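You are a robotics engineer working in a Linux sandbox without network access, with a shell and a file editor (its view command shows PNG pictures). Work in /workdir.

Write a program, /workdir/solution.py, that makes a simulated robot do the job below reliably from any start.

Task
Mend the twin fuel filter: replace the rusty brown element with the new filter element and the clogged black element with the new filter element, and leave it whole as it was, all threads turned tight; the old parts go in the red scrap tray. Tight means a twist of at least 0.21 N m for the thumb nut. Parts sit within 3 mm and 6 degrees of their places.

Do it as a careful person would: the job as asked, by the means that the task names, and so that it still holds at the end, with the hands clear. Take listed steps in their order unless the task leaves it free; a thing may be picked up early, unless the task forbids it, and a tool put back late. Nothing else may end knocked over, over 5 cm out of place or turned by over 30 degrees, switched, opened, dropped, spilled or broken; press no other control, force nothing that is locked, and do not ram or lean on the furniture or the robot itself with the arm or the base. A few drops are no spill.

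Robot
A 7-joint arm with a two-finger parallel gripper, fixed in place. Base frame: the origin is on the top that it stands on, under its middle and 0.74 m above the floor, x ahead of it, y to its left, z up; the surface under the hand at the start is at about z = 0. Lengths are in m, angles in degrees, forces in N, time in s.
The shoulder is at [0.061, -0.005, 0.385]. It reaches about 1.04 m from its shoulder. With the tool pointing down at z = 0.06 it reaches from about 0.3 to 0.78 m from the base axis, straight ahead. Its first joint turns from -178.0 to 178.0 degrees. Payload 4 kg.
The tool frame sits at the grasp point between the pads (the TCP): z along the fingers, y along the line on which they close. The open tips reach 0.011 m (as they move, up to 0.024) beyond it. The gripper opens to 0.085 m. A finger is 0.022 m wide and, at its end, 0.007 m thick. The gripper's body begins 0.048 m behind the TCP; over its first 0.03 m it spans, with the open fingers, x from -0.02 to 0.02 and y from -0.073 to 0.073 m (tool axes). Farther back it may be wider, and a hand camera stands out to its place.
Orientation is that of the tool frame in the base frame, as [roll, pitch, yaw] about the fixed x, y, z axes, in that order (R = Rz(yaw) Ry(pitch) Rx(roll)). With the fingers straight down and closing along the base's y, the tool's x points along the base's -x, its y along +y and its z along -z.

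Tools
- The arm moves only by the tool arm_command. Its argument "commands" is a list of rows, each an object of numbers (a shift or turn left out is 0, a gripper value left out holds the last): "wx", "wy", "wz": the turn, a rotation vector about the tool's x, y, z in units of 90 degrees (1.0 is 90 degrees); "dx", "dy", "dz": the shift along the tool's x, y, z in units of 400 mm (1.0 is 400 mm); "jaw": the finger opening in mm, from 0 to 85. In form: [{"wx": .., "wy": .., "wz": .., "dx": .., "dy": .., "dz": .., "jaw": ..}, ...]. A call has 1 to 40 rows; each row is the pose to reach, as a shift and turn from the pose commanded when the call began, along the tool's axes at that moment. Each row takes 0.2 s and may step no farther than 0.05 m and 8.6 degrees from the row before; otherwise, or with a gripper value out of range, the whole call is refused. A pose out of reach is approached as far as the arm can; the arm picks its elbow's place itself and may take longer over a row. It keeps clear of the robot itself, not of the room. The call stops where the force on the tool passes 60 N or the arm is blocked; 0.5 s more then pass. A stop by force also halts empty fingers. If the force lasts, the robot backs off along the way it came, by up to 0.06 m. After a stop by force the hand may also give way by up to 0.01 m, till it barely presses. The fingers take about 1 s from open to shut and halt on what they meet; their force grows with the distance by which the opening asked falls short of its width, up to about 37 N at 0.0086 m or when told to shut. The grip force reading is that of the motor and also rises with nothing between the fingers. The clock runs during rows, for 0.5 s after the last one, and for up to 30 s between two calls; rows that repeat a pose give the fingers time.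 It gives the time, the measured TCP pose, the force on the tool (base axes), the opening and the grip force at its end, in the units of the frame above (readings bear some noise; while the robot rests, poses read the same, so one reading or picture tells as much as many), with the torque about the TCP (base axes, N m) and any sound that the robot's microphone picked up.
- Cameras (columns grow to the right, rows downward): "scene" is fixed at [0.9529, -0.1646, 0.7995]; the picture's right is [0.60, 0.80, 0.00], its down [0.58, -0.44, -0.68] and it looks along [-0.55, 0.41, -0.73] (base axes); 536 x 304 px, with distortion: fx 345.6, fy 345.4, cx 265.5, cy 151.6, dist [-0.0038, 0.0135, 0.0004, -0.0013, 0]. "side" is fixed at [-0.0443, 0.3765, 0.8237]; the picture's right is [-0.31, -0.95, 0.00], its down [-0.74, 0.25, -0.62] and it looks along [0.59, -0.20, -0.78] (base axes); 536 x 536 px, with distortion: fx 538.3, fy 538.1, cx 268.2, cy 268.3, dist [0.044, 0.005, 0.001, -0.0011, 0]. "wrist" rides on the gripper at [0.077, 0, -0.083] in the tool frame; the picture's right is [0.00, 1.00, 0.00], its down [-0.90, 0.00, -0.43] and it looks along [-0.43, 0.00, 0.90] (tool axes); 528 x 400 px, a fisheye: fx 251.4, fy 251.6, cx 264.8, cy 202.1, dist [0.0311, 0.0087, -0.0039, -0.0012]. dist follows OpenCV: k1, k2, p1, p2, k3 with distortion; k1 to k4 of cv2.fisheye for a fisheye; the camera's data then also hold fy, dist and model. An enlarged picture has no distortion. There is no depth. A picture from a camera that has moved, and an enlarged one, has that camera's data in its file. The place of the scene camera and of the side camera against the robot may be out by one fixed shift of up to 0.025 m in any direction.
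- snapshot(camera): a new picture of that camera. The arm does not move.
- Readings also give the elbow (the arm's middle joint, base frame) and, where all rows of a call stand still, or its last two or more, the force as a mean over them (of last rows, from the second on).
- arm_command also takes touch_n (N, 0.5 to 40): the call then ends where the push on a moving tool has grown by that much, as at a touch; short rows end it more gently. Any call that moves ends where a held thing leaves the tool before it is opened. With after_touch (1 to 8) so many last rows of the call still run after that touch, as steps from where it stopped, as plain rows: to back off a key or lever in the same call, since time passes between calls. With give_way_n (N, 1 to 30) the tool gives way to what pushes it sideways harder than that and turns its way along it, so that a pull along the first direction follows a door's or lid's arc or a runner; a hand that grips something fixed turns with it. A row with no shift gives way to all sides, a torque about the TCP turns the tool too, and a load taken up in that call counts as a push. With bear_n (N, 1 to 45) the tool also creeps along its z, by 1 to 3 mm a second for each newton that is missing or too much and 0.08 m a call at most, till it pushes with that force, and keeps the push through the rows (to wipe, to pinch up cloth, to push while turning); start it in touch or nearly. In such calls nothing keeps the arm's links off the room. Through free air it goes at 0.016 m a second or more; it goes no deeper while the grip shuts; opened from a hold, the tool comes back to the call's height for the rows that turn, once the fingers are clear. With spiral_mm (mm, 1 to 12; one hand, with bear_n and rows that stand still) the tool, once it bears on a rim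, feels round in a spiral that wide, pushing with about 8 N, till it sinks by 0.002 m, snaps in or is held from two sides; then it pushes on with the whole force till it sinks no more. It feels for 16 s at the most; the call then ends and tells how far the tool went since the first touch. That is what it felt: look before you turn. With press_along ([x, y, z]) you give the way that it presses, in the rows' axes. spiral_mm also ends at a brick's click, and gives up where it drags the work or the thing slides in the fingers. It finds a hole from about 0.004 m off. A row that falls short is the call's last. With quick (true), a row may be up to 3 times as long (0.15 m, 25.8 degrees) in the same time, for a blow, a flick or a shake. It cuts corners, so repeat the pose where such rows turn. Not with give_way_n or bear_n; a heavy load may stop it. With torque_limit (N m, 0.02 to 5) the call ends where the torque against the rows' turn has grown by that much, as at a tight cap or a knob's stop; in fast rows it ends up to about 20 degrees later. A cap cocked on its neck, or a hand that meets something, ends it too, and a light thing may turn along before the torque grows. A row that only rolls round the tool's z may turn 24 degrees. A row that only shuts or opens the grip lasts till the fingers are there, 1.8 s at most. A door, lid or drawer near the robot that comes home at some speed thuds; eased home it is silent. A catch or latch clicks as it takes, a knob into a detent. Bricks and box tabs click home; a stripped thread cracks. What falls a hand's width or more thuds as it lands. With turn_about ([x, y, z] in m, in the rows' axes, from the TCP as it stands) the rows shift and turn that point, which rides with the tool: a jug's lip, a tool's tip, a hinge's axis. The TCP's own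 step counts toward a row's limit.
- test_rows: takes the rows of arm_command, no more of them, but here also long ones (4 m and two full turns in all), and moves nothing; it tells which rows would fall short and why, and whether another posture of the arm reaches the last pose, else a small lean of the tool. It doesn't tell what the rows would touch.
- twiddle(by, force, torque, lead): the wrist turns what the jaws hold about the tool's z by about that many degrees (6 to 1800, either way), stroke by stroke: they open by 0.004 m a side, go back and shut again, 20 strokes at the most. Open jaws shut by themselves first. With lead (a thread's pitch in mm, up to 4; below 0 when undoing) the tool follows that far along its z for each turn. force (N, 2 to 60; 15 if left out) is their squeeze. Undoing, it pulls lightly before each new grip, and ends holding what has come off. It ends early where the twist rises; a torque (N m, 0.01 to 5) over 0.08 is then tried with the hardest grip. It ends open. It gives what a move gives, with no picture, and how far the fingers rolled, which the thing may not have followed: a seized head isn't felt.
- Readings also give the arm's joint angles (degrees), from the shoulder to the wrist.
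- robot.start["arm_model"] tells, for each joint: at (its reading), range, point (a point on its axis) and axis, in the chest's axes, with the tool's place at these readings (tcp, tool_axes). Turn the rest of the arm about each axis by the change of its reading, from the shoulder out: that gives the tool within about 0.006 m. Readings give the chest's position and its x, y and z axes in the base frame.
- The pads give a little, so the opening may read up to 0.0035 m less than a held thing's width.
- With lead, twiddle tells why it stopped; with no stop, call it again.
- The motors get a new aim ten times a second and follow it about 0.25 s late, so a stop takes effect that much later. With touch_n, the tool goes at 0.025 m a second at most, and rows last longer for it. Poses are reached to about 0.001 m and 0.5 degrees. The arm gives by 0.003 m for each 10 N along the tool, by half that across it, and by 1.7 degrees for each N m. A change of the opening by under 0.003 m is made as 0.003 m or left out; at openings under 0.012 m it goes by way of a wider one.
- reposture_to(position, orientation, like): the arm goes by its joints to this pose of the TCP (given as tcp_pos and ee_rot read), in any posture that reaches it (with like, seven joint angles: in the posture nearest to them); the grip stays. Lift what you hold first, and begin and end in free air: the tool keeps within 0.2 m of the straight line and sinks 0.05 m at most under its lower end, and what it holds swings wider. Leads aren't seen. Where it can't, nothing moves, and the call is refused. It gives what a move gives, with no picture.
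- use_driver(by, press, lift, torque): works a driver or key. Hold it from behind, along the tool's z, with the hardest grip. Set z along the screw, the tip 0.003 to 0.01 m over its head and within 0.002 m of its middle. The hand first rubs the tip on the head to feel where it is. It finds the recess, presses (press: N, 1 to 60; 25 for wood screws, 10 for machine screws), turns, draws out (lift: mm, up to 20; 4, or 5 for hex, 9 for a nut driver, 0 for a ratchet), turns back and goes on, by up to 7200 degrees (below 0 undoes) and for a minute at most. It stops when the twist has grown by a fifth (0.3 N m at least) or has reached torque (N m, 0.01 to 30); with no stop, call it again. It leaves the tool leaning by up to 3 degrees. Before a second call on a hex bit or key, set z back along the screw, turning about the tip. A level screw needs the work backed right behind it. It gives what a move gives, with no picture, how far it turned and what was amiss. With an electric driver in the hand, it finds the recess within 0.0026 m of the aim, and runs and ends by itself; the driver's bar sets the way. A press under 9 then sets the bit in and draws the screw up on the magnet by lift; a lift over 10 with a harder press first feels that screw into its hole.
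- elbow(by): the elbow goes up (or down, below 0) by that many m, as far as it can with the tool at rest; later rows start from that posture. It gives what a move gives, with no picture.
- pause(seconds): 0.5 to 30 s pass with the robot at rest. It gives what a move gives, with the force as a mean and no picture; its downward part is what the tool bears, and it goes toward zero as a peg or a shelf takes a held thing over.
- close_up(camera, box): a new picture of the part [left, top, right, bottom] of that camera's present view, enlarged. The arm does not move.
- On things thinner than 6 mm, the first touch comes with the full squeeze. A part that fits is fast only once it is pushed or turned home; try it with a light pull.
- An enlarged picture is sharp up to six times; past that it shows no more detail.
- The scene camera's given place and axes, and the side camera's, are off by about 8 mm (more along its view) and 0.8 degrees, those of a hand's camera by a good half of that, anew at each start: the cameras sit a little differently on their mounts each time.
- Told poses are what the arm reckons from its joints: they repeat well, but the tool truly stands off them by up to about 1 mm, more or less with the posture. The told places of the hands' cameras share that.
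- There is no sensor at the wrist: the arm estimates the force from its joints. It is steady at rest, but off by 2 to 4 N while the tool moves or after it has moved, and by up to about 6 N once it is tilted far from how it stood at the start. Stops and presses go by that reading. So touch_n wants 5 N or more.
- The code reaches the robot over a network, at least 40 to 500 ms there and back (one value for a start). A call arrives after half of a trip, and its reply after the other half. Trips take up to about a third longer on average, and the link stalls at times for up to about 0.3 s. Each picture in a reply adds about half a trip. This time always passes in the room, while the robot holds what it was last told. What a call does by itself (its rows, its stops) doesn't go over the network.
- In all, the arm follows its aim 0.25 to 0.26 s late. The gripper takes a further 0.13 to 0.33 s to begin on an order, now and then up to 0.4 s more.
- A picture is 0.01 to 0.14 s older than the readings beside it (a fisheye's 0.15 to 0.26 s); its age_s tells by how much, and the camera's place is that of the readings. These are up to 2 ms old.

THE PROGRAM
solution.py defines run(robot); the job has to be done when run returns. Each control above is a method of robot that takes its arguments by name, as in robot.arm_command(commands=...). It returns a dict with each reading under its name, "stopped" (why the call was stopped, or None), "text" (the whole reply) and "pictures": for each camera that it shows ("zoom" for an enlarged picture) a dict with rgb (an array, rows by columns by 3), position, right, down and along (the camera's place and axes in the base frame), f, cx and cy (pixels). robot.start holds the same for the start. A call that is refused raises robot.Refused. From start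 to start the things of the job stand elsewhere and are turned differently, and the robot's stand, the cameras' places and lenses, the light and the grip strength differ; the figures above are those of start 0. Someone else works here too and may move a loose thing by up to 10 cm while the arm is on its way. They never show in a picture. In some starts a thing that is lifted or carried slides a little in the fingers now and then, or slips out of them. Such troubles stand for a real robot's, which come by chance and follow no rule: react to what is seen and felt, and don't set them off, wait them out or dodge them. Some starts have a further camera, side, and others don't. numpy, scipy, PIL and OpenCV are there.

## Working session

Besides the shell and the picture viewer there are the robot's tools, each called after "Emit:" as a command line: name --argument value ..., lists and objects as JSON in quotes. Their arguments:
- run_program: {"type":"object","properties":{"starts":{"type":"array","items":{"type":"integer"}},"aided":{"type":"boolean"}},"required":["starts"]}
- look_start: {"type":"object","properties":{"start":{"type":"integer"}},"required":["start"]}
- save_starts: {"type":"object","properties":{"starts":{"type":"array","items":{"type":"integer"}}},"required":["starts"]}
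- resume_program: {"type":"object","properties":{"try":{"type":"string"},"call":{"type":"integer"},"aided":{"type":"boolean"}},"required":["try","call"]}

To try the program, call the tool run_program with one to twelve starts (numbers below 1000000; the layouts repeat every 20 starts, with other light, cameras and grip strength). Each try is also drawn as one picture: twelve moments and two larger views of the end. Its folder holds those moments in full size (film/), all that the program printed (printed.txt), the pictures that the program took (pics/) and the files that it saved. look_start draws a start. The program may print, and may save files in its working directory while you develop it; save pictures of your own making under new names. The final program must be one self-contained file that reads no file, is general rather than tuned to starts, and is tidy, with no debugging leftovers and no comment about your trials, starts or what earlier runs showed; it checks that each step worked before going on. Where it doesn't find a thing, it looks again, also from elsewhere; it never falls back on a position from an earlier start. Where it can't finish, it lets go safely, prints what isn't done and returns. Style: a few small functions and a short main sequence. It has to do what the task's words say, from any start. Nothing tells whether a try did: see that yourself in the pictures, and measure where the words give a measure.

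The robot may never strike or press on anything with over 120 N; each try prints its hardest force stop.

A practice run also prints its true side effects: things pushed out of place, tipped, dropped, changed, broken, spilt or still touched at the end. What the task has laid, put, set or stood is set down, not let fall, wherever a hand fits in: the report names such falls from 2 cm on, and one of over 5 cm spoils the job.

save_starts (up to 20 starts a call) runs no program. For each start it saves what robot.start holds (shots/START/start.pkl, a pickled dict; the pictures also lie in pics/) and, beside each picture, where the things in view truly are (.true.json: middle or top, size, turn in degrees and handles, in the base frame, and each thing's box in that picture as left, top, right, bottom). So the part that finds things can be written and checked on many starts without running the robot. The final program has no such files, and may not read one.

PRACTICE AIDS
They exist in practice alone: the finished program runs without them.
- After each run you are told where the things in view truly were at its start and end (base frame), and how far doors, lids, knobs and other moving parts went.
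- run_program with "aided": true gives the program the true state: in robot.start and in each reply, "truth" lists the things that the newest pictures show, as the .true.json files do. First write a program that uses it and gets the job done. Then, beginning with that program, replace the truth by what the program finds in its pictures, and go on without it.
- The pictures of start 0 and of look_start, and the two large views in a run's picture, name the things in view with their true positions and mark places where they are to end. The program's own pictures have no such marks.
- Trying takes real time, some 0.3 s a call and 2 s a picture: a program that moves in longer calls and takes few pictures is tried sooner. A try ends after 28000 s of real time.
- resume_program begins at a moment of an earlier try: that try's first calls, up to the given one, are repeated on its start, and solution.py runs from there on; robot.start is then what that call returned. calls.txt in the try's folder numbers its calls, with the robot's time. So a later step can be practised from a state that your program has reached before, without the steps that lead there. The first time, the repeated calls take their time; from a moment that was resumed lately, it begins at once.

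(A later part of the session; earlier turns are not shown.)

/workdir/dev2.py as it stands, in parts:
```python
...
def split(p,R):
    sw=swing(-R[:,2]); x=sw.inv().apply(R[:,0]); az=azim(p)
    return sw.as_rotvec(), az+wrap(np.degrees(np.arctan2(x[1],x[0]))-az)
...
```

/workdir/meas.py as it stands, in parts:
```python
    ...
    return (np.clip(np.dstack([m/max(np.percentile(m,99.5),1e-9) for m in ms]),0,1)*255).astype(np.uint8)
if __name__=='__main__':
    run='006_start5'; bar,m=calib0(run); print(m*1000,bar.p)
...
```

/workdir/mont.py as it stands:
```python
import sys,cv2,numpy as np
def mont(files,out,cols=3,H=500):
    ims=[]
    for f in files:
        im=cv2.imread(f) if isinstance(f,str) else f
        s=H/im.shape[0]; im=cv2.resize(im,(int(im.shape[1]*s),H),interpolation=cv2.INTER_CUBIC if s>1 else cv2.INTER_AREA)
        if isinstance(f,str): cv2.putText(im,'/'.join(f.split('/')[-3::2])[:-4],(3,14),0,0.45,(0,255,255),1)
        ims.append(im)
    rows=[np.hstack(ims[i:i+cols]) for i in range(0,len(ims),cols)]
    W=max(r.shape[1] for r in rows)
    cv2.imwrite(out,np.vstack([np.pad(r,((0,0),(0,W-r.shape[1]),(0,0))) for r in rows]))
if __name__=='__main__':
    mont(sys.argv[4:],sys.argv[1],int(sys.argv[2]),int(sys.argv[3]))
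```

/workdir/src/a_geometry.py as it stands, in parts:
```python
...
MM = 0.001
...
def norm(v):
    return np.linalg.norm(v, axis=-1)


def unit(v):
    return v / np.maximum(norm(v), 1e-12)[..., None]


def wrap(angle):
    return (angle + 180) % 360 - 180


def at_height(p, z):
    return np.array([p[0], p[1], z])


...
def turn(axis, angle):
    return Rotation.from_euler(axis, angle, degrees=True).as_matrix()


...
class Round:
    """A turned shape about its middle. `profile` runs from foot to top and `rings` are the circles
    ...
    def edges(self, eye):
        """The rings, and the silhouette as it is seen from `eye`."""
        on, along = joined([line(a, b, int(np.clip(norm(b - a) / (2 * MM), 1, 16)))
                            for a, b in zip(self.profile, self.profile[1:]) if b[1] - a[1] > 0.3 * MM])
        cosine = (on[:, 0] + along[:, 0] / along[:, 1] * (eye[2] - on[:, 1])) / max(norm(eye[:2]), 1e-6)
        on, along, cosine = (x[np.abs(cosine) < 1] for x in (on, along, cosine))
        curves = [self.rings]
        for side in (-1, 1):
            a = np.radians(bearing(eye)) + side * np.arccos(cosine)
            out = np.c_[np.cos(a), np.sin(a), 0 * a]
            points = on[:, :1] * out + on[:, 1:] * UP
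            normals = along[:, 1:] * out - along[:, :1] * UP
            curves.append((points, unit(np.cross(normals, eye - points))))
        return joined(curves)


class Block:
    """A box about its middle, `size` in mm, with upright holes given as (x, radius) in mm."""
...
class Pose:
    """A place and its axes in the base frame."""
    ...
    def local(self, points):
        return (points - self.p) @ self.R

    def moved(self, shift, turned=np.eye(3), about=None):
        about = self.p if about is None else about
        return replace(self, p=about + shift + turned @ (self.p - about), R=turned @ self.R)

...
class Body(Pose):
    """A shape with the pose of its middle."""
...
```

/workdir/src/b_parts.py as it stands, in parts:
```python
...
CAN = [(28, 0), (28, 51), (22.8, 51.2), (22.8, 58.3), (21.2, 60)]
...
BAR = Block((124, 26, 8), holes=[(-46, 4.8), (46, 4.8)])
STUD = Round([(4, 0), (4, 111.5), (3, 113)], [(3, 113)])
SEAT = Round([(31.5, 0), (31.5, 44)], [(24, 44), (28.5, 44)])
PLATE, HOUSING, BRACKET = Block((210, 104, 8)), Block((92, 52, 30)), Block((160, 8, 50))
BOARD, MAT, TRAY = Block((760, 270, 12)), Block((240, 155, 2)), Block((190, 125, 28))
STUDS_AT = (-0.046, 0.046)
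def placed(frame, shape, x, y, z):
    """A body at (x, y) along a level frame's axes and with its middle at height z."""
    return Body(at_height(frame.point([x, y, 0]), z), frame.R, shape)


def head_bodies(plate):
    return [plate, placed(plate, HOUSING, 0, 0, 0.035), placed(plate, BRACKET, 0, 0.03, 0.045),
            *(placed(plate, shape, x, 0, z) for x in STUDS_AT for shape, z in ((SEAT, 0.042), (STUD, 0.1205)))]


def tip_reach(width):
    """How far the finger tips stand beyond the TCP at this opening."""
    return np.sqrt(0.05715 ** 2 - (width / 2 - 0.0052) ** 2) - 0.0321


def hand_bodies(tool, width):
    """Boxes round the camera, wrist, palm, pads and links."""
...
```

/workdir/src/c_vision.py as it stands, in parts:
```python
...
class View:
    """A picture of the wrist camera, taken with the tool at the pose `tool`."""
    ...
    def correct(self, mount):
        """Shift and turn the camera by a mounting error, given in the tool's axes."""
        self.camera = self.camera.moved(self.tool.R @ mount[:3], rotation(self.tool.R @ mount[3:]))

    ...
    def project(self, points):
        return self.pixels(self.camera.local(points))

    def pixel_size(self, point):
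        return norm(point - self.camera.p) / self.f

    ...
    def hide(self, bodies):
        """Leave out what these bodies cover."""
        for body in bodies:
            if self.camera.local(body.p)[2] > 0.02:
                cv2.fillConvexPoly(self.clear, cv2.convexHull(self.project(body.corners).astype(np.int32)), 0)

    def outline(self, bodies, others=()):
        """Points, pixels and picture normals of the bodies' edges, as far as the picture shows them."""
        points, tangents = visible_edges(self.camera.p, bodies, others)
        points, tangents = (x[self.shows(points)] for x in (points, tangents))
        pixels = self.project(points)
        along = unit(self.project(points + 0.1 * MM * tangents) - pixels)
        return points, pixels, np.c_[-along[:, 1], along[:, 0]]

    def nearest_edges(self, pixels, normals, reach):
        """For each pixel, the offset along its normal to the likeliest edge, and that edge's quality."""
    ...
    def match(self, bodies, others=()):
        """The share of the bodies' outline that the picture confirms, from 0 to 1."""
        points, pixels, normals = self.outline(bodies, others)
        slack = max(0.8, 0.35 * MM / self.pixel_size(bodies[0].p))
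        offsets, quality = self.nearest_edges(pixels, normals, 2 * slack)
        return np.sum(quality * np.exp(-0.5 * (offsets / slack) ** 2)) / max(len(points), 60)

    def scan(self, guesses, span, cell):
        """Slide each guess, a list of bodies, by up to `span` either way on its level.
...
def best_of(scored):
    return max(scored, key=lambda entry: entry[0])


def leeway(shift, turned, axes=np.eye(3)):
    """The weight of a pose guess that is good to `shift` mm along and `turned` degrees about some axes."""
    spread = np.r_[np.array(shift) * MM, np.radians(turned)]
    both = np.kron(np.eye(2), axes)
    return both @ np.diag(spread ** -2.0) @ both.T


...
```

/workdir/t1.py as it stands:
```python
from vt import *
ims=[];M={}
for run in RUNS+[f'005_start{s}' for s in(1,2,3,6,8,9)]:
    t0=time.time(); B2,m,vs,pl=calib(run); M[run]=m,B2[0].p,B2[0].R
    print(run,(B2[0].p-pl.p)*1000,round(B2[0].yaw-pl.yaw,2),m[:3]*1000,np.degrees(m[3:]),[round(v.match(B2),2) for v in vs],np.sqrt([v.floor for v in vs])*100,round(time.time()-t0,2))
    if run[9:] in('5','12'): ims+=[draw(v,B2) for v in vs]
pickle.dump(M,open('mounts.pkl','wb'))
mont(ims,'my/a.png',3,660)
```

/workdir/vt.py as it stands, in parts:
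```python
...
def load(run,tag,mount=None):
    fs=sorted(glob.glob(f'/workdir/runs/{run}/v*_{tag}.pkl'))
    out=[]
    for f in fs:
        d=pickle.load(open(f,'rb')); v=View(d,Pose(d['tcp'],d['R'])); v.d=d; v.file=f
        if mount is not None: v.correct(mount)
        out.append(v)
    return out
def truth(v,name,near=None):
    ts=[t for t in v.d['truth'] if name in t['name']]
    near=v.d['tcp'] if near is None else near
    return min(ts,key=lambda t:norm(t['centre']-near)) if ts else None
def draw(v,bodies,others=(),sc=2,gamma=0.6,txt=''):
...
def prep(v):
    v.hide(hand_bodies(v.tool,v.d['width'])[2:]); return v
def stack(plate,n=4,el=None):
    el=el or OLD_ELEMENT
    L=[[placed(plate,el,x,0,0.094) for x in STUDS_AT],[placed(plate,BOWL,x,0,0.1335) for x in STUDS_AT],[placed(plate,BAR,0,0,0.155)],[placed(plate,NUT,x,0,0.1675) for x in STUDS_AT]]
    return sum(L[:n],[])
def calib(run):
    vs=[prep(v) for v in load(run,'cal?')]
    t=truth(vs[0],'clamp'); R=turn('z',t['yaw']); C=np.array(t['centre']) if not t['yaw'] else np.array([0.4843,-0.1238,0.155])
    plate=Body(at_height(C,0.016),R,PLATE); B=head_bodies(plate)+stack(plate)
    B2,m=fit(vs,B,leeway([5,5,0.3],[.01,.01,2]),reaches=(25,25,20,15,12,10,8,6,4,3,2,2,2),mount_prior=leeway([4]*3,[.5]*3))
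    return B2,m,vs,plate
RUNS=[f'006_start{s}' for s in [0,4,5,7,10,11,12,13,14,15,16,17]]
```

View /workdir/my/a.png

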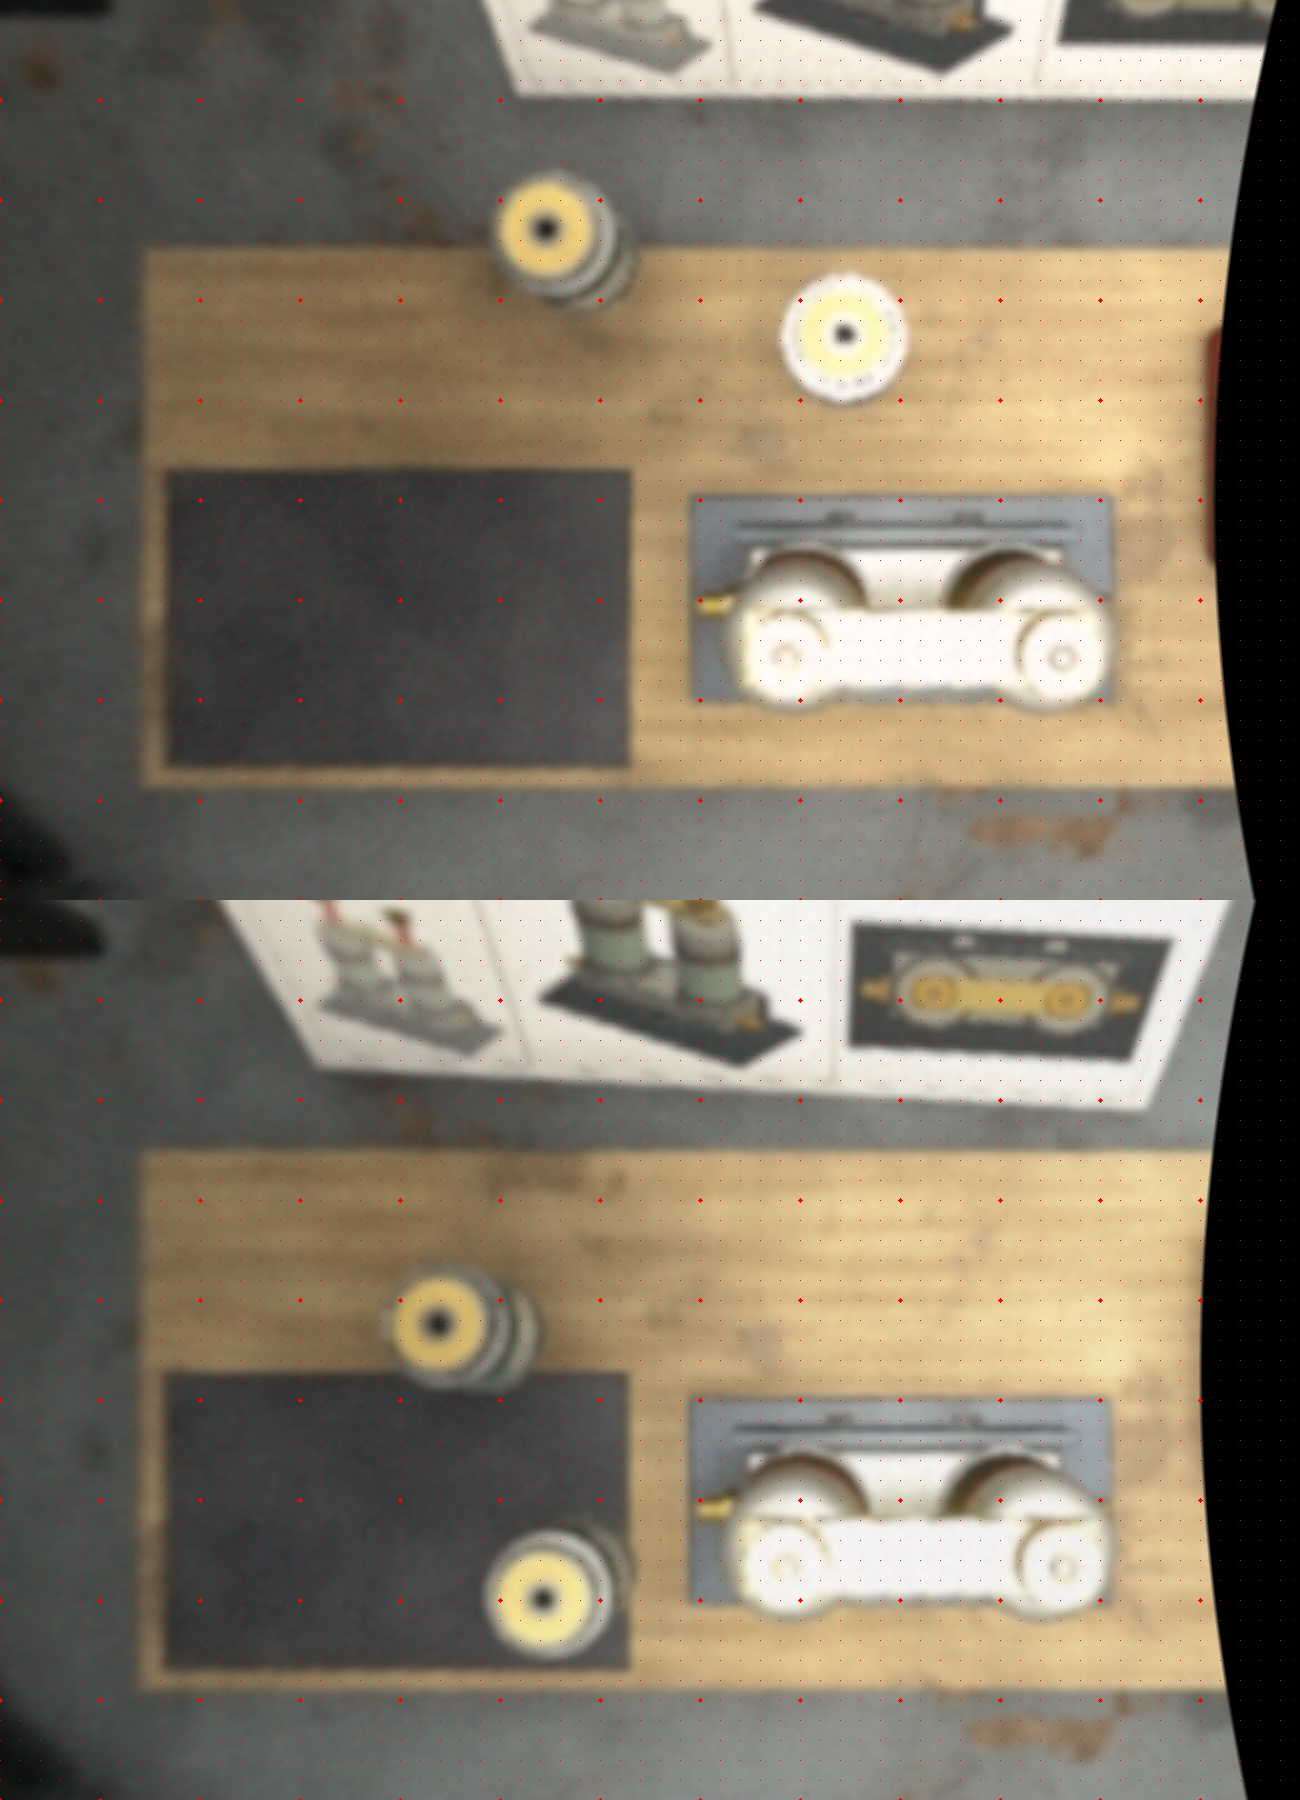

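```bash
cd /workdir && python - <<'EOF'
s=open('/workdir/src/b_parts.py').read()
s=s.replace("PLATE, HOUSING, BRACKET = Block((210, 104, 8)), Block((92, 52, 30)), Block((160, 8, 50))","PLATE, HOUSING, UNIONS = Block((210, 104, 8)), Block((150, 70, 30)), Block((200, 16, 22))")
s=s.replace("Block((240, 155, 2))","Block((235, 150, 2))")
a=s.index("def head_bodies"); b=s.index("def tip_reach")
s=s[:a]+'''def board_bodies(frame):
    """The plate, tray, board and mat as they are laid out round the filter."""
    return [placed(frame, PLATE, 0, 0, 0.016), placed(frame, TRAY, 0.245, 0.075, 0.026),
            placed(frame, BOARD, 0, 0.04, 0.006), placed(frame, MAT, -0.2525, -0.01, 0.013)]


def head_bodies(plate):
    """The sharp-edged pieces of the filter's head."""
    return [plate, *(placed(plate, shape, x, 0, z) for x in STUDS_AT for shape, z in ((SEAT, 0.042), (STUD, 0.1205)))]


def casting_bodies(plate):
    return [placed(plate, HOUSING, 0, 0.009, 0.035), placed(plate, UNIONS, 0, 0, 0.031)]


'''+s[b:]
open('/workdir/src/b_parts.py','w').write(s)
EOF
cat > t6.py <<'EOF'
from vt import *
import json
for s in range(20):
    st=pickle.load(open(f'shots/{s}/start.pkl','rb')); tool=Pose(np.array(st['tcp_pos']),turn('xyz',st['ee_rot']))
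    v=View(st['pictures']['wrist'],tool); v.hide(hand_bodies(tool,st['width'])[2:])
    T=sum([json.load(open(f)) for f in glob.glob(f'shots/{s}/**/*.true.json',recursive=True)],[])
    t=[x for x in T if 'head' in x['name']][0]
    t0=time.time()
    G=[board_bodies(Pose(np.array([0.5,0,0]),turn('z',y))) for y in np.arange(-179.2,180,2)]
    f=v.scan(G,0.45,0.005); sc,B=best_of(f); sec=max(a for a,b in f if abs(wrap(b[0].yaw-B[0].yaw))>8)
    print(s,round(sc,2),round(sec,2),(B[0].p-t['centre'])[:2]*1000,round(B[0].yaw-t['yaw'],1),round(time.time()-t0,1))
EOF
python t6.py
```

```text
Traceback (most recent call last):
  File "/workdir/t6.py", line 6, in <module>
    T=sum([json.load(open(f)) for f in glob.glob(f'shots/{s}/**/*.true.json',recursive=True)],[])
TypeError: can only concatenate list (not "dict") to list
```

```bash
cd /workdir && head -c 300 $(find shots/0 -name '*.true.json' | head -1); sed -i "s/json.load(open(f)) for/json.load(open(f))['things'] for/" t6.py; python t6.py
```

```text
{"time_s": 0.0, "things": [{"name": "clamp bar", "centre": [0.48, 0.205, 0.155], "size": [0.124, 0.026, 0.008], "yaw": 0.0, "tilt": 0, "foot_top_z": [0.151, 0.159], "box": [222, 97, 248, 190]}, {"name": "new filter element", "centre": [0.386, 0.374, 0.042], "size": [0.056, 0.056, 0.06], "yaw": -61.00 0.59 0.4 [0. 0.] 0.8 2.4
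1 0.62 0.44 [0. 0.] 0.8 2.4Traceback (most recent call last):
  File "/workdir/t6.py", line 7, in <module>
    t=[x for x in T if 'head' in x['name']][0]
      ~~~~~~~~~~~~~~~~~~~~~~~~~~~~~~~~~~~~~^^^
IndexError: list index out of range
```

```bash
cd /workdir && sed -i "s/'head' in x/'clamp' in x/" t6.py; python t6.py
```

```text
0 0.59 0.4 [0. 0.] 0.8 2.4
1 0.62 0.44 [0. 0.] 0.8 2.3
2 0.55 0.32 [6. 4.] -0.2 2.4
3 0.57 0.4 [ 0. -5.] 0.8 2.7
4 0.58 0.43 [-5. -5.] 0.8 2.6
5 0.57 0.33 [ 6. -6.] -0.2 2.5
6 0.65 0.43 [0. 0.] 0.8 2.5
7 0.55 0.45 [0. 0.] 0.8 2.5
8 0.7 0.44 [-4. -1.] -0.2 2.5
9 0.48 0.28 [-5.  5.] -1.2 2.5
10 0.56 0.42 [0. 0.] 0.8 2.5
11 0.56 0.32 [-5. -5.] 0.8 2.5
12 0.49 0.38 [-5.  0.] 0.8 2.5
13 0.61 0.34 [1. 9.] -0.2 2.5
14 0.5 0.29 [-5. -5.] -1.2 2.5
15 0.58 0.43 [0. 0.] 0.8 2.5
16 0.59 0.36 [ 6. -1.] -0.2 2.5
17 0.61 0.4 [-9.  9.] -0.2 2.5
18 0.58 0.38 [ 0. -5.] 0.8 2.6
19 0.45 0.3 [0. 0.] 0.8 2.7
```

```bash
cd /workdir && python - <<'EOF'
s=open('/workdir/vt.py').read()
a=s.index("    plate=Body(at_height(C,0.016)"); b=s.index("RUNS=")
s=s[:a]+'''    plate0=Body(at_height(C,0.016),R,PLATE); plate=plate0.moved(np.r_[np.random.uniform(-.012,.012,2),0],turn('z',np.random.uniform(-1.5,1.5)))
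    top=stack(plate)[:1:-1]
    guesses=[[b.moved(dz*MM*UP) for b in top] for dz in range(-21,22,3)]
    shifts=[best_of(v.scan(guesses,0.04,1.2*MM))[1][0].p-top[0].p for v in vs]
    x=np.linalg.lstsq(np.vstack([np.c_[np.eye(3,2),-v.tool.R] for v in vs]),np.concatenate(shifts),rcond=None)[0]
    m0=np.r_[x[2:],0,0,0]
    for v in vs: v.correct(m0)
    plate=plate.moved(np.r_[x[:2],0]); B=head_bodies(plate)+stack(plate)
    B2,m=fit(vs,B,leeway([5,5,0.1],[.01,.01,2]),casting_bodies(plate),reaches=(14,12,10,8,6,4,3,2,2),mount_prior=leeway([4]*3,[.5]*3))
    return B2,m+m0,vs,plate0
'''+s[b:]
open('/workdir/vt.py','w').write(s)
EOF
sed -i 's/,np.sqrt(\[v.floor for v in vs\])\*100//; s/v.match(B2)/float(v.match(B2,casting_bodies(B2[0])))/' t1.py; python t1.py
cat > t7.py <<'EOF'
from vt import *
M=pickle.load(open('mounts.pkl','rb'))
GOOD=[f'006_start{s}' for s in [0,4,5,12,13,14,15,17]]
def dataset(name,shape,tags,runs=GOOD):
    for run in runs:
        for tag in tags:
            for v in load(run,tag,M[run][0]):
                prep(v); t=truth(v,name)
                if t is None or t['tilt']>0.6 or norm(t['centre']-v.tool.p)>0.15: continue
                b=Body(np.array(t['centre'],float),turn('z',t['yaw']),shape); b.p[2]=(t['foot_top_z'][0]+shape.height/2)
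                yield v,b
def ringfit(data,rings):
    for r,h in rings:
        A=[];y=[];Q=[]
        for v,b in data:
            S=Round([(x*1000,(z+b.shape.height/2)*1000) for x,z in b.shape.profile],[(r,h)]); S.edges=lambda eye,S=S:S.rings
            pts,px,n=v.outline([replace(b,shape=S)])
            if len(pts)==0: continue
            o,q=v.nearest_edges(px,n,0.7e-3/v.pixel_size(b.p)); rad=unit(b.local(pts)*[1,1,0])@b.R.T
            J=np.c_[((v.project(pts+1e-4*rad)-px)*n).sum(1),((v.project(pts+1e-4*b.axis)-px)*n).sum(1)]*10
            A.append(J*q[:,None]); y.append(o*q); Q.append(q)
        if not A: continue
        A=np.vstack(A);y=np.concatenate(y); d=np.linalg.solve(A.T@A+np.eye(2)*len(A)*0.02,A.T@y)
        print('   ring',(r,h),'->',np.array([r,h])+d,'dz only',round(A[:,1]@y/(A[:,1]@A[:,1]),2),'q',round(np.concatenate(Q).mean(),2),len(A))
if __name__=='__main__':
  for name,S,rings,tags in [('new',NEW_ELEMENT,CAN_RINGS+[(21.2,60),(22.8,52),(28,47),(28,45),(28,38),(28,11),(28,4),(28,2)],['open_new?']),('rusty',OLD_ELEMENT,CAN_RINGS+[(21.2,60),(22.8,52),(28,47)],['parked_rusty','held_rusty']),('clogged',OLD_ELEMENT,CAN_RINGS+[(21.2,60),(22.8,52),(28,47)],['parked_clogged','held_clogged']),('bowl',BOWL,[(4.7,35),(28.2,4),(28.2,0)],['open_bowl?','parked_bowl?']),('nut',NUT,[(14.2,17),(4.3,17),(14.3,6.5)],['open_nut?','parked_nut?'])]:
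    D=[(v,fit([v],[b],leeway([2,2,.01],[.01]*3))[0][0]) for v,b in dataset(name,S,tags)]
    print(name,len(D),np.array([v.match([b]) for v,b in D])); ringfit(D,rings)
EOF
python t7.py
```

```text
006_start0 [-0.1   0.59 -0.  ] -0.32 [ 1.51 -1.35 -1.63] [-0.28 -0.06  0.13] [0.48, 0.44, 0.5] 1.79
006_start4 [-0.33  0.32  0.  ] -1.27 [-1.23  7.42  1.77] [-0.01 -0.25  0.9 ] [0.48, 0.46, 0.5] 1.75
006_start5 [-0.29  0.3  -0.  ] 0.4 [ 1.97 -0.45  2.97] [-0.2   0.32 -0.02] [0.47, 0.43, 0.47] 1.71
006_start7 [-0.97  0.17  0.  ] 0.3 [ 3.93  1.68 -5.66] [-0.34  0.24  0.19] [0.46, 0.41, 0.5] 1.75
006_start10 [ 0.27 -0.01  0.  ] 0.13 [-2.16 -1.13  9.99] [ 0.12 -0.03 -0.54] [0.49, 0.44, 0.48] 1.81
006_start11 [ 0.26 -0.34  0.  ] -0.3 [1.25 0.87 1.25] [-0.04 -0.32 -0.3 ] [0.48, 0.45, 0.51] 1.75
006_start12 [-0.77  0.95  0.  ] -0.61 [-2.59  3.14 13.22] [0.12 0.03 0.06] [0.46, 0.43, 0.46] 1.75
006_start13 [-0.39 -0.18  0.  ] -0.53 [-0.04 -5.18  5.66] [0.52 0.05 0.32] [0.46, 0.4, 0.47] 1.64
006_start14 [-0.4  -0.06  0.  ] 0.01 [ 1.49 -3.6  -5.62] [-0.02 -0.1   0.04] [0.49, 0.45, 0.52] 1.69
006_start15 [-0.23 -0.35  0.  ] 0.11 [ 0.96 -0.35  1.57] [-0.06  0.03 -0.49] [0.46, 0.41, 0.48] 1.72
006_start16 [-1.87  0.68 -0.  ] 0.79 [ 5.47 -2.35 -5.78] [-0.05  0.43 -1.  ] [0.48, 0.46, 0.52] 1.71
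006_start17 [-0.1   0.36  0.  ] 0.05 [-4.3  -4.48 -4.2 ] [ 0.14 -0.53 -0.24] [0.49, 0.46, 0.52] 1.74
005_start1 [0.68 0.56 0.  ] -0.24 [ 3.51  0.59 -0.66] [-0.22 -0.49  0.15] [0.5, 0.47, 0.49] 1.75
005_start2 [ 0.8  -0.12  0.  ] -0.04 [ 2.17 -0.98  5.13] [ 0.09 -0.04 -0.04] [0.52, 0.47, 0.48] 1.7
005_start3 [-0.23  1.1  -0.  ] 0.08 [ 0.81  0.52 -9.43] [-0.58 -0.2  -0.03] [0.51, 0.46, 0.47] 1.71
005_start6 [0.82 0.65 0.  ] 1.24 [ 5.08 -3.51 -2.19] [-0.39 -0.5  -1.32] [0.47, 0.47, 0.49] 1.67
005_start8 [-0.15 -0.1   0.  ] 1.1 [-1.88 -3.29  0.07] [-0.42 -0.28 -1.2 ] [0.45, 0.45, 0.49] 1.59
005_start9 [0.36 0.52 0.  ] 0.17 [ 0.7  -5.93  3.83] [-0.29 -0.73 -0.09] [0.51, 0.47, 0.48] 1.64
new 18 [0.64 0.64 0.64 0.58 0.63 0.65 0.61 0.68 0.66 0.64 0.66 0.67 0.55 0.65 0.69 0.71 0.62 0.64]
   ring (4.8, 60) -> [ 5.22 59.9 ] dz only -0.14 q 0.86 504
   ring (9, 60) -> [ 9.   59.86] dz only -0.14 q 0.86 594
   ring (19.3, 60) -> [19.28 59.82] dz only -0.19 q 0.83 760
   ring (22.8, 58.3) -> [22.77 58.25] dz only -0.06 q 0.81 785
   ring (28, 51) -> [28.08 51.04] dz only 0.05 q 0.86 772
   ring (28, 0) -> [28.07  0.9 ] dz only 0.68 q 0.89 380
   ring (21.2, 60) -> [21.22 59.92] dz only -0.08 q 0.81 794
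   ring (22.8, 52) -> [22.76 51.74] dz only -0.18 q 0.8 373
   ring (28, 47) -> [27.9  46.17] dz only -0.6 q 0.86 398
   ring (28, 45) -> [27.89 45.94] dz only 1.2 q 0.85 394
   ring (28, 38) -> [27.69 37.67] dz only 0.45 q 0.94 395
   ring (28, 11) -> [27.79 11.13] dz only 0.75 q 0.95 391
   ring (28, 4) -> [28.    4.95] dz only 0.96 q 0.91 383
   ring (28, 2) -> [28.07  1.1 ] dz only -1.16 q 0.89 382
rusty 14 [0.66 0.61 0.56 0.61 0.64 0.6  0.65 0.58 0.67 0.57 0.53 0.58 0.48 0.64]
   ring (4.8, 60) -> [ 5.01 59.81] dz only -0.22 q 0.76 392
   ring (9, 60) -> [ 9.03 59.95] dz only -0.04 q 0.87 462
   ring (19.3, 60) -> [19.23 59.95] dz only -0.08 q 0.77 602
   ring (22.8, 58.3) -> [22.78 58.39] dz only 0.08 q 0.75 635
   ring (28, 51) -> [28.08 51.02] dz only 0.05 q 0.82 637
   ring (28, 0) -> [27.86  0.03] dz only 0.57 q 0.83 303
   ring (21.2, 60) -> [21.2  60.07] dz only 0.06 q 0.71 630
   ring (22.8, 52) -> [22.78 52.12] dz only 0.18 q 0.81 286
   ring (28, 47) -> [28.03 47.12] dz only 0.04 q 0.53 313
clogged 16 [0.59 0.5  0.45 0.52 0.54 0.47 0.5  0.54 0.57 0.5  0.58 0.55 0.5  0.51 0.6  0.48]
   ring (4.8, 60) -> [ 5.2  59.75] dz only -0.23 q 0.87 448
   ring (9, 60) -> [ 9.02 59.85] dz only -0.15 q 0.69 528
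   ring (19.3, 60) -> [19.25 59.91] dz only -0.12 q 0.61 688
   ring (22.8, 58.3) -> [22.85 58.4 ] dz only 0.12 q 0.76 729
   ring (28, 51) -> [28.06 51.11] dz only 0.13 q 0.84 705
   ring (28, 0) -> [27.89  0.32] dz only 0.8 q 0.78 336
   ring (21.2, 60) -> [21.15 59.95] dz only -0.08 q 0.75 720
   ring (22.8, 52) -> [22.8  51.86] dz only -0.13 q 0.65 331
   ring (28, 47) -> [27.93 46.58] dz only -0.23 q 0.75 360
bowl 32 [0.8  0.75 0.73 0.65 0.76 0.74 0.71 0.69 0.78 0.72 0.68 0.63 0.7  0.72 0.69 0.65 0.7  0.7  0.66 0.62 0.79 0.75 0.68 0.6  0.77 0.72 0.69 0.62 0.79 0.75 0.73 0.65]
   ring (4.7, 35) -> [ 4.63 35.03] dz only 0.03 q 0.91 896
   ring (28.2, 4) -> [28.17  4.08] dz only 0.16 q 0.92 769
   ring (28.2, 0) -> [28.23 -0.1 ] dz only -0.18 q 0.91 720
nut 32 [0.62 0.63 0.63 0.67 0.64 0.61 0.62 0.66 0.58 0.6  0.58 0.64 0.58 0.6  0.63 0.66 0.6  0.59 0.63 0.64 0.62 0.62 0.62 0.67 0.59 0.6  0.6  0.61 0.62 0.63 0.64 0.65]
   ring (14.2, 17) -> [13.91 17.16] dz only 0.01 q 0.87 1204
   ring (4.3, 17) -> [ 4.25 17.46] dz only 0.45 q 0.93 896
   ring (14.3, 6.5) -> [14.44  6.18] dz only -0.62 q 0.77 605
```

```bash
cd /workdir && python - <<'EOF'
s=open('/workdir/src/b_parts.py').read()
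a=s.index("CAN = "); b=s.index("BAR = ")
s=s[:a]+'''CAN = [(28, 0), (28, 4), (27.7, 4.2), (27.7, 46), (28, 46.2), (28, 51), (22.8, 51.2), (22.8, 58.3), (21.2, 60)]
CAN_RINGS = [(5.1, 60), (9, 60), (19.3, 60), (22.8, 58.3), (28, 51), (28, 46.4), (28, 0.6), (5.1, 0)]
OLD_ELEMENT = Round(CAN, CAN_RINGS)
NEW_ELEMENT = Round(CAN, CAN_RINGS + [(27.7, 37.7), (27.7, 11.4)])
BOWL = Round([(28.2, 0), (28.2, 4), (27.5, 4.2), (27.5, 25), (26.7, 28.8), (24.6, 32.1), (21.3, 34.2), (17.5, 35)],
             [(4.65, 35), (28.2, 4), (28.2, 0)])
NUT = Round([(9, 0), (9, 6), (14.4, 6.2), (14.4, 16.5), (13.9, 17.3)],
            [(13.9, 17.3), (4.25, 17.3), (14.4, 6.2), (9, 0), (4.25, 0)])
'''+s[b:]
open('/workdir/src/b_parts.py','w').write(s)
s=open('/workdir/src/a_geometry.py').read()
s=s.replace("int(np.clip(norm(b - a) / (2 * MM), 1, 16))","int(np.clip(norm(b - a) / MM, 1, 14))")
open('/workdir/src/a_geometry.py','w').write(s)
EOF
cat > t8.py <<'EOF'
from vt import *
out=[];ms=[];E={}
for run in RUNS:
    B,m,vs,pl=calib(run); ms.append(np.r_[m[:3]*1000,np.degrees(m[3:])]); row=[]
    for b in B:
        O=[o for o in B if o is not b]+casting_bodies(B[0])
        f=fit(vs,[b],leeway([3]*3,[.01,.01,1]),O,reaches=(4,3,2,2))[0][0]; row.append(np.r_[b.local(f.p)*1000,np.mean([v.match([f],O) for v in vs])])
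        if b.shape in(PLATE,BAR):
          for v in vs:
            pts,px,n=v.outline([f],O); o,q=v.nearest_edges(px,n,3); L=f.local(pts)
            for i,l in enumerate(L):
                k=np.argmax(np.abs(l[:2])/b.shape.half[:2]); hole=abs(l[k])<b.shape.half[k]-1e-6
                d=np.eye(3)[k]*np.sign(l[k]) if not hole else unit((l-[np.sign(l[0])*0.046,0,0])*[1,1,0])
                J=(v.project(pts[i]+1e-3*f.R@d)-px[i])@n[i]; near=(v.camera.p-pts[i])@(f.R@d)>0
                E.setdefault((b.shape is BAR,'hole' if hole else str(k),bool(l[2]>0),bool(near)),[]).append((o[i]/J,q[i]))
    out.append(row)
print(np.mean(ms,0),np.std(ms,0))
for n,a,s in zip('plate seat stud seat stud el el bowl bowl bar nut nut'.split(),np.mean(out,0),np.std(out,0)): print(n,a,s)
for k,e in sorted(E.items()): e=np.array(e); print('bar,edge,top,near',k,len(e),round(np.median(e[e[:,1]>.3,0]),2),round(e[:,1].mean(),2))
EOF
python t8.py
```

```text
[ 0.32 -0.57  1.19 -0.02  0.03 -0.11] [2.7  3.34 5.96 0.22 0.26 0.5 ]
plate [-0.17 -0.01 -1.3   0.59] [0.21 0.09 0.12 0.03]
seat [-0.2  -0.19 -1.61  0.25] [0.15 0.09 0.36 0.02]
stud [-0.07  0.04  0.11  0.28] [0.07 0.03 0.12 0.03]
seat [-0.29 -0.11 -0.28  0.25] [0.14 0.11 0.32 0.01]
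stud [0.08 0.01 0.02 0.37] [0.04 0.02 0.06 0.01]
el [-0.15  0.27 -0.4   0.38] [0.09 0.09 0.19 0.02]
el [0.22 0.01 0.08 0.38] [0.07 0.03 0.19 0.03]
bowl [-0.07 -0.03  0.76  0.5 ] [0.06 0.02 0.15 0.03]
bowl [ 0.04 -0.03  0.59  0.52] [0.04 0.05 0.15 0.02]
bar [-0.04 -0.05  0.12  0.69] [0.07 0.02 0.03 0.03]
nut [-0.08  0.   -0.11  0.6 ] [0.07 0.02 0.09 0.03]
nut [ 0.06  0.02 -0.12  0.73] [0.03 0.01 0.06 0.02]
bar,edge,top,near (False, '0', True, False) 931 -0.02 0.88
bar,edge,top,near (False, '1', False, True) 566 -0.55 0.93
bar,edge,top,near (False, '1', True, False) 510 -0.05 0.94
bar,edge,top,near (False, '1', True, True) 583 0.44 0.92
bar,edge,top,near (True, '0', False, True) 120 -0.02 0.77
bar,edge,top,near (True, '0', True, False) 217 -0.07 0.83
bar,edge,top,near (True, '0', True, True) 120 -0.04 0.8
bar,edge,top,near (True, '1', False, False) 6 0.03 0.72
bar,edge,top,near (True, '1', False, True) 720 -0.14 0.85
bar,edge,top,near (True, '1', True, False) 912 -0.09 0.82
bar,edge,top,near (True, '1', True, True) 720 0.02 0.89
```

```bash
cd /workdir && sed -i 's/Block((210, 104, 8))/Block((210, 104, 6))/; s/PLATE, 0, 0, 0.016/PLATE, 0, 0, 0.015/' src/b_parts.py && sed -i 's/at_height(C,0.016)/at_height(C,0.015)/' vt.py && python t8.py && python t1.py >/dev/null && cat > t9.py <<'EOF'
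from t7 import *
D=[];ims=[]
for run in GOOD:
    m,p,R=M[run]
    for v in load(run,'studs_bare',m):
        prep(v); pl=Body(p,R,PLATE); B=fit([v],head_bodies(pl),leeway([3,3,.01],[.01,.01,2]),casting_bodies(pl))[0]
        print(run,(B[0].p-p)*1000,v.match(B),[(fit([v],[b],leeway([3,3,.01],[.01,.01,.01]),reaches=(4,3,2))[0][0].p-b.p)[:2]*1000 for b in B[1:]])
        D+=[(v,B[1]),(v,B[3])]
ims.append(draw(v,B,casting_bodies(pl)))
ringfit(D,[(24,44),(28.5,44),(24.3,41),(28.8,41),(31.5,41),(31,42),(30.5,43)])
v=prep(load(run,'studs_bar2',m)[0]); ims.append(draw(v,B,casting_bodies(pl)+stack(B[0],3)))
mont(ims,'my/a.png',2,900)
EOF
python t9.py
```

```text
[ 0.21 -0.61  1.31 -0.02  0.05 -0.13] [2.73 3.33 5.93 0.21 0.27 0.5 ]
plate [-0.16 -0.03  0.49  0.64] [0.21 0.07 0.1  0.02]
seat [-0.18 -0.2  -1.57  0.25] [0.13 0.1  0.36 0.02]
stud [-0.02  0.04  0.07  0.28] [0.06 0.03 0.12 0.03]
seat [-0.3  -0.09 -0.21  0.25] [0.12 0.1  0.33 0.01]
stud [ 0.06  0.02 -0.01  0.37] [0.04 0.02 0.06 0.01]
el [-0.11  0.28 -0.35  0.38] [0.07 0.1  0.15 0.02]
el [0.2  0.02 0.14 0.38] [0.06 0.02 0.16 0.03]
bowl [-0.03 -0.04  0.73  0.5 ] [0.05 0.02 0.13 0.03]
bowl [ 0.   -0.02  0.63  0.52] [0.03 0.05 0.14 0.02]
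bar [-0.04 -0.05  0.1   0.69] [0.08 0.03 0.02 0.03]
nut [-0.04  0.01 -0.14  0.6 ] [0.06 0.02 0.1  0.03]
nut [ 0.04  0.02 -0.15  0.73] [0.04 0.02 0.06 0.02]
bar,edge,top,near (False, '0', True, False) 921 0.0 0.88
bar,edge,top,near (False, '1', False, True) 569 -0.38 0.93
bar,edge,top,near (False, '1', True, False) 509 -0.04 0.94
bar,edge,top,near (False, '1', True, True) 581 0.48 0.93
bar,edge,top,near (True, '0', False, True) 120 -0.02 0.77
bar,edge,top,near (True, '0', True, False) 216 -0.12 0.83
bar,edge,top,near (True, '0', True, True) 120 -0.04 0.8
bar,edge,top,near (True, '1', False, False) 8 0.02 0.71
bar,edge,top,near (True, '1', False, True) 720 -0.16 0.86
bar,edge,top,near (True, '1', True, False) 912 -0.1 0.82
bar,edge,top,near (True, '1', True, True) 720 0.01 0.89
006_start0 [ 0.24 -1.01  0.  ] 0.6148654265739387 [array([-0.02,  0.03]), array([ 0.18, -0.07]), array([0.04, 0.02]), array([ 0.06, -0.07])]
006_start4 [-0.65 -0.88  0.  ] 0.5523211898799483 [array([-0.01,  0.02]), array([ 0.44, -0.07]), array([-0.02,  0.02]), array([ 0.22, -0.07])]
006_start5 [-0.32 -0.5   0.  ] 0.537274543738707 [array([-0.07,  0.11]), array([ 0.28, -0.02]), array([ 0.06, -0.06]), array([ 0.3 , -0.21])]
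006_start12 [ 0.76 -0.5   0.  ] 0.5550719642925451 [array([-0.14,  0.08]), array([-0.01, -0.14]), array([0.11, 0.06]), array([ 0.11, -0.09])]
006_start13 [0.38 0.45 0.  ] 0.5422504236024407 [array([-0.02,  0.2 ]), array([ 0.08, -0.18]), array([ 0.07, -0.  ]), array([ 0.12, -0.26])]
006_start14 [-0.32 -0.26  0.  ] 0.5982802479592565 [array([-0.06,  0.04]), array([ 0.3 , -0.05]), array([0.03, 0.01]), array([0.22, 0.  ])]
006_start15 [0.1  0.05 0.  ] 0.5853076425541587 [array([0.02, 0.04]), array([ 0.46, -0.01]), array([-0.  ,  0.01]), array([ 0.23, -0.07])]
006_start17 [-0.2  -0.63  0.  ] 0.6223920567011518 [array([0.03, 0.01]), array([ 0.15, -0.3 ]), array([ 0.03, -0.02]), array([ 0.03, -0.1 ])]
   ring (24, 44) -> [24.17 44.32] dz only 0.44 q 0.92 768
   ring (28.5, 44) -> [28.75 44.24] dz only 0.46 q 0.93 832
   ring (31.5, 41) -> [31.27 39.64] dz only -1.16 q 0.55 437
```

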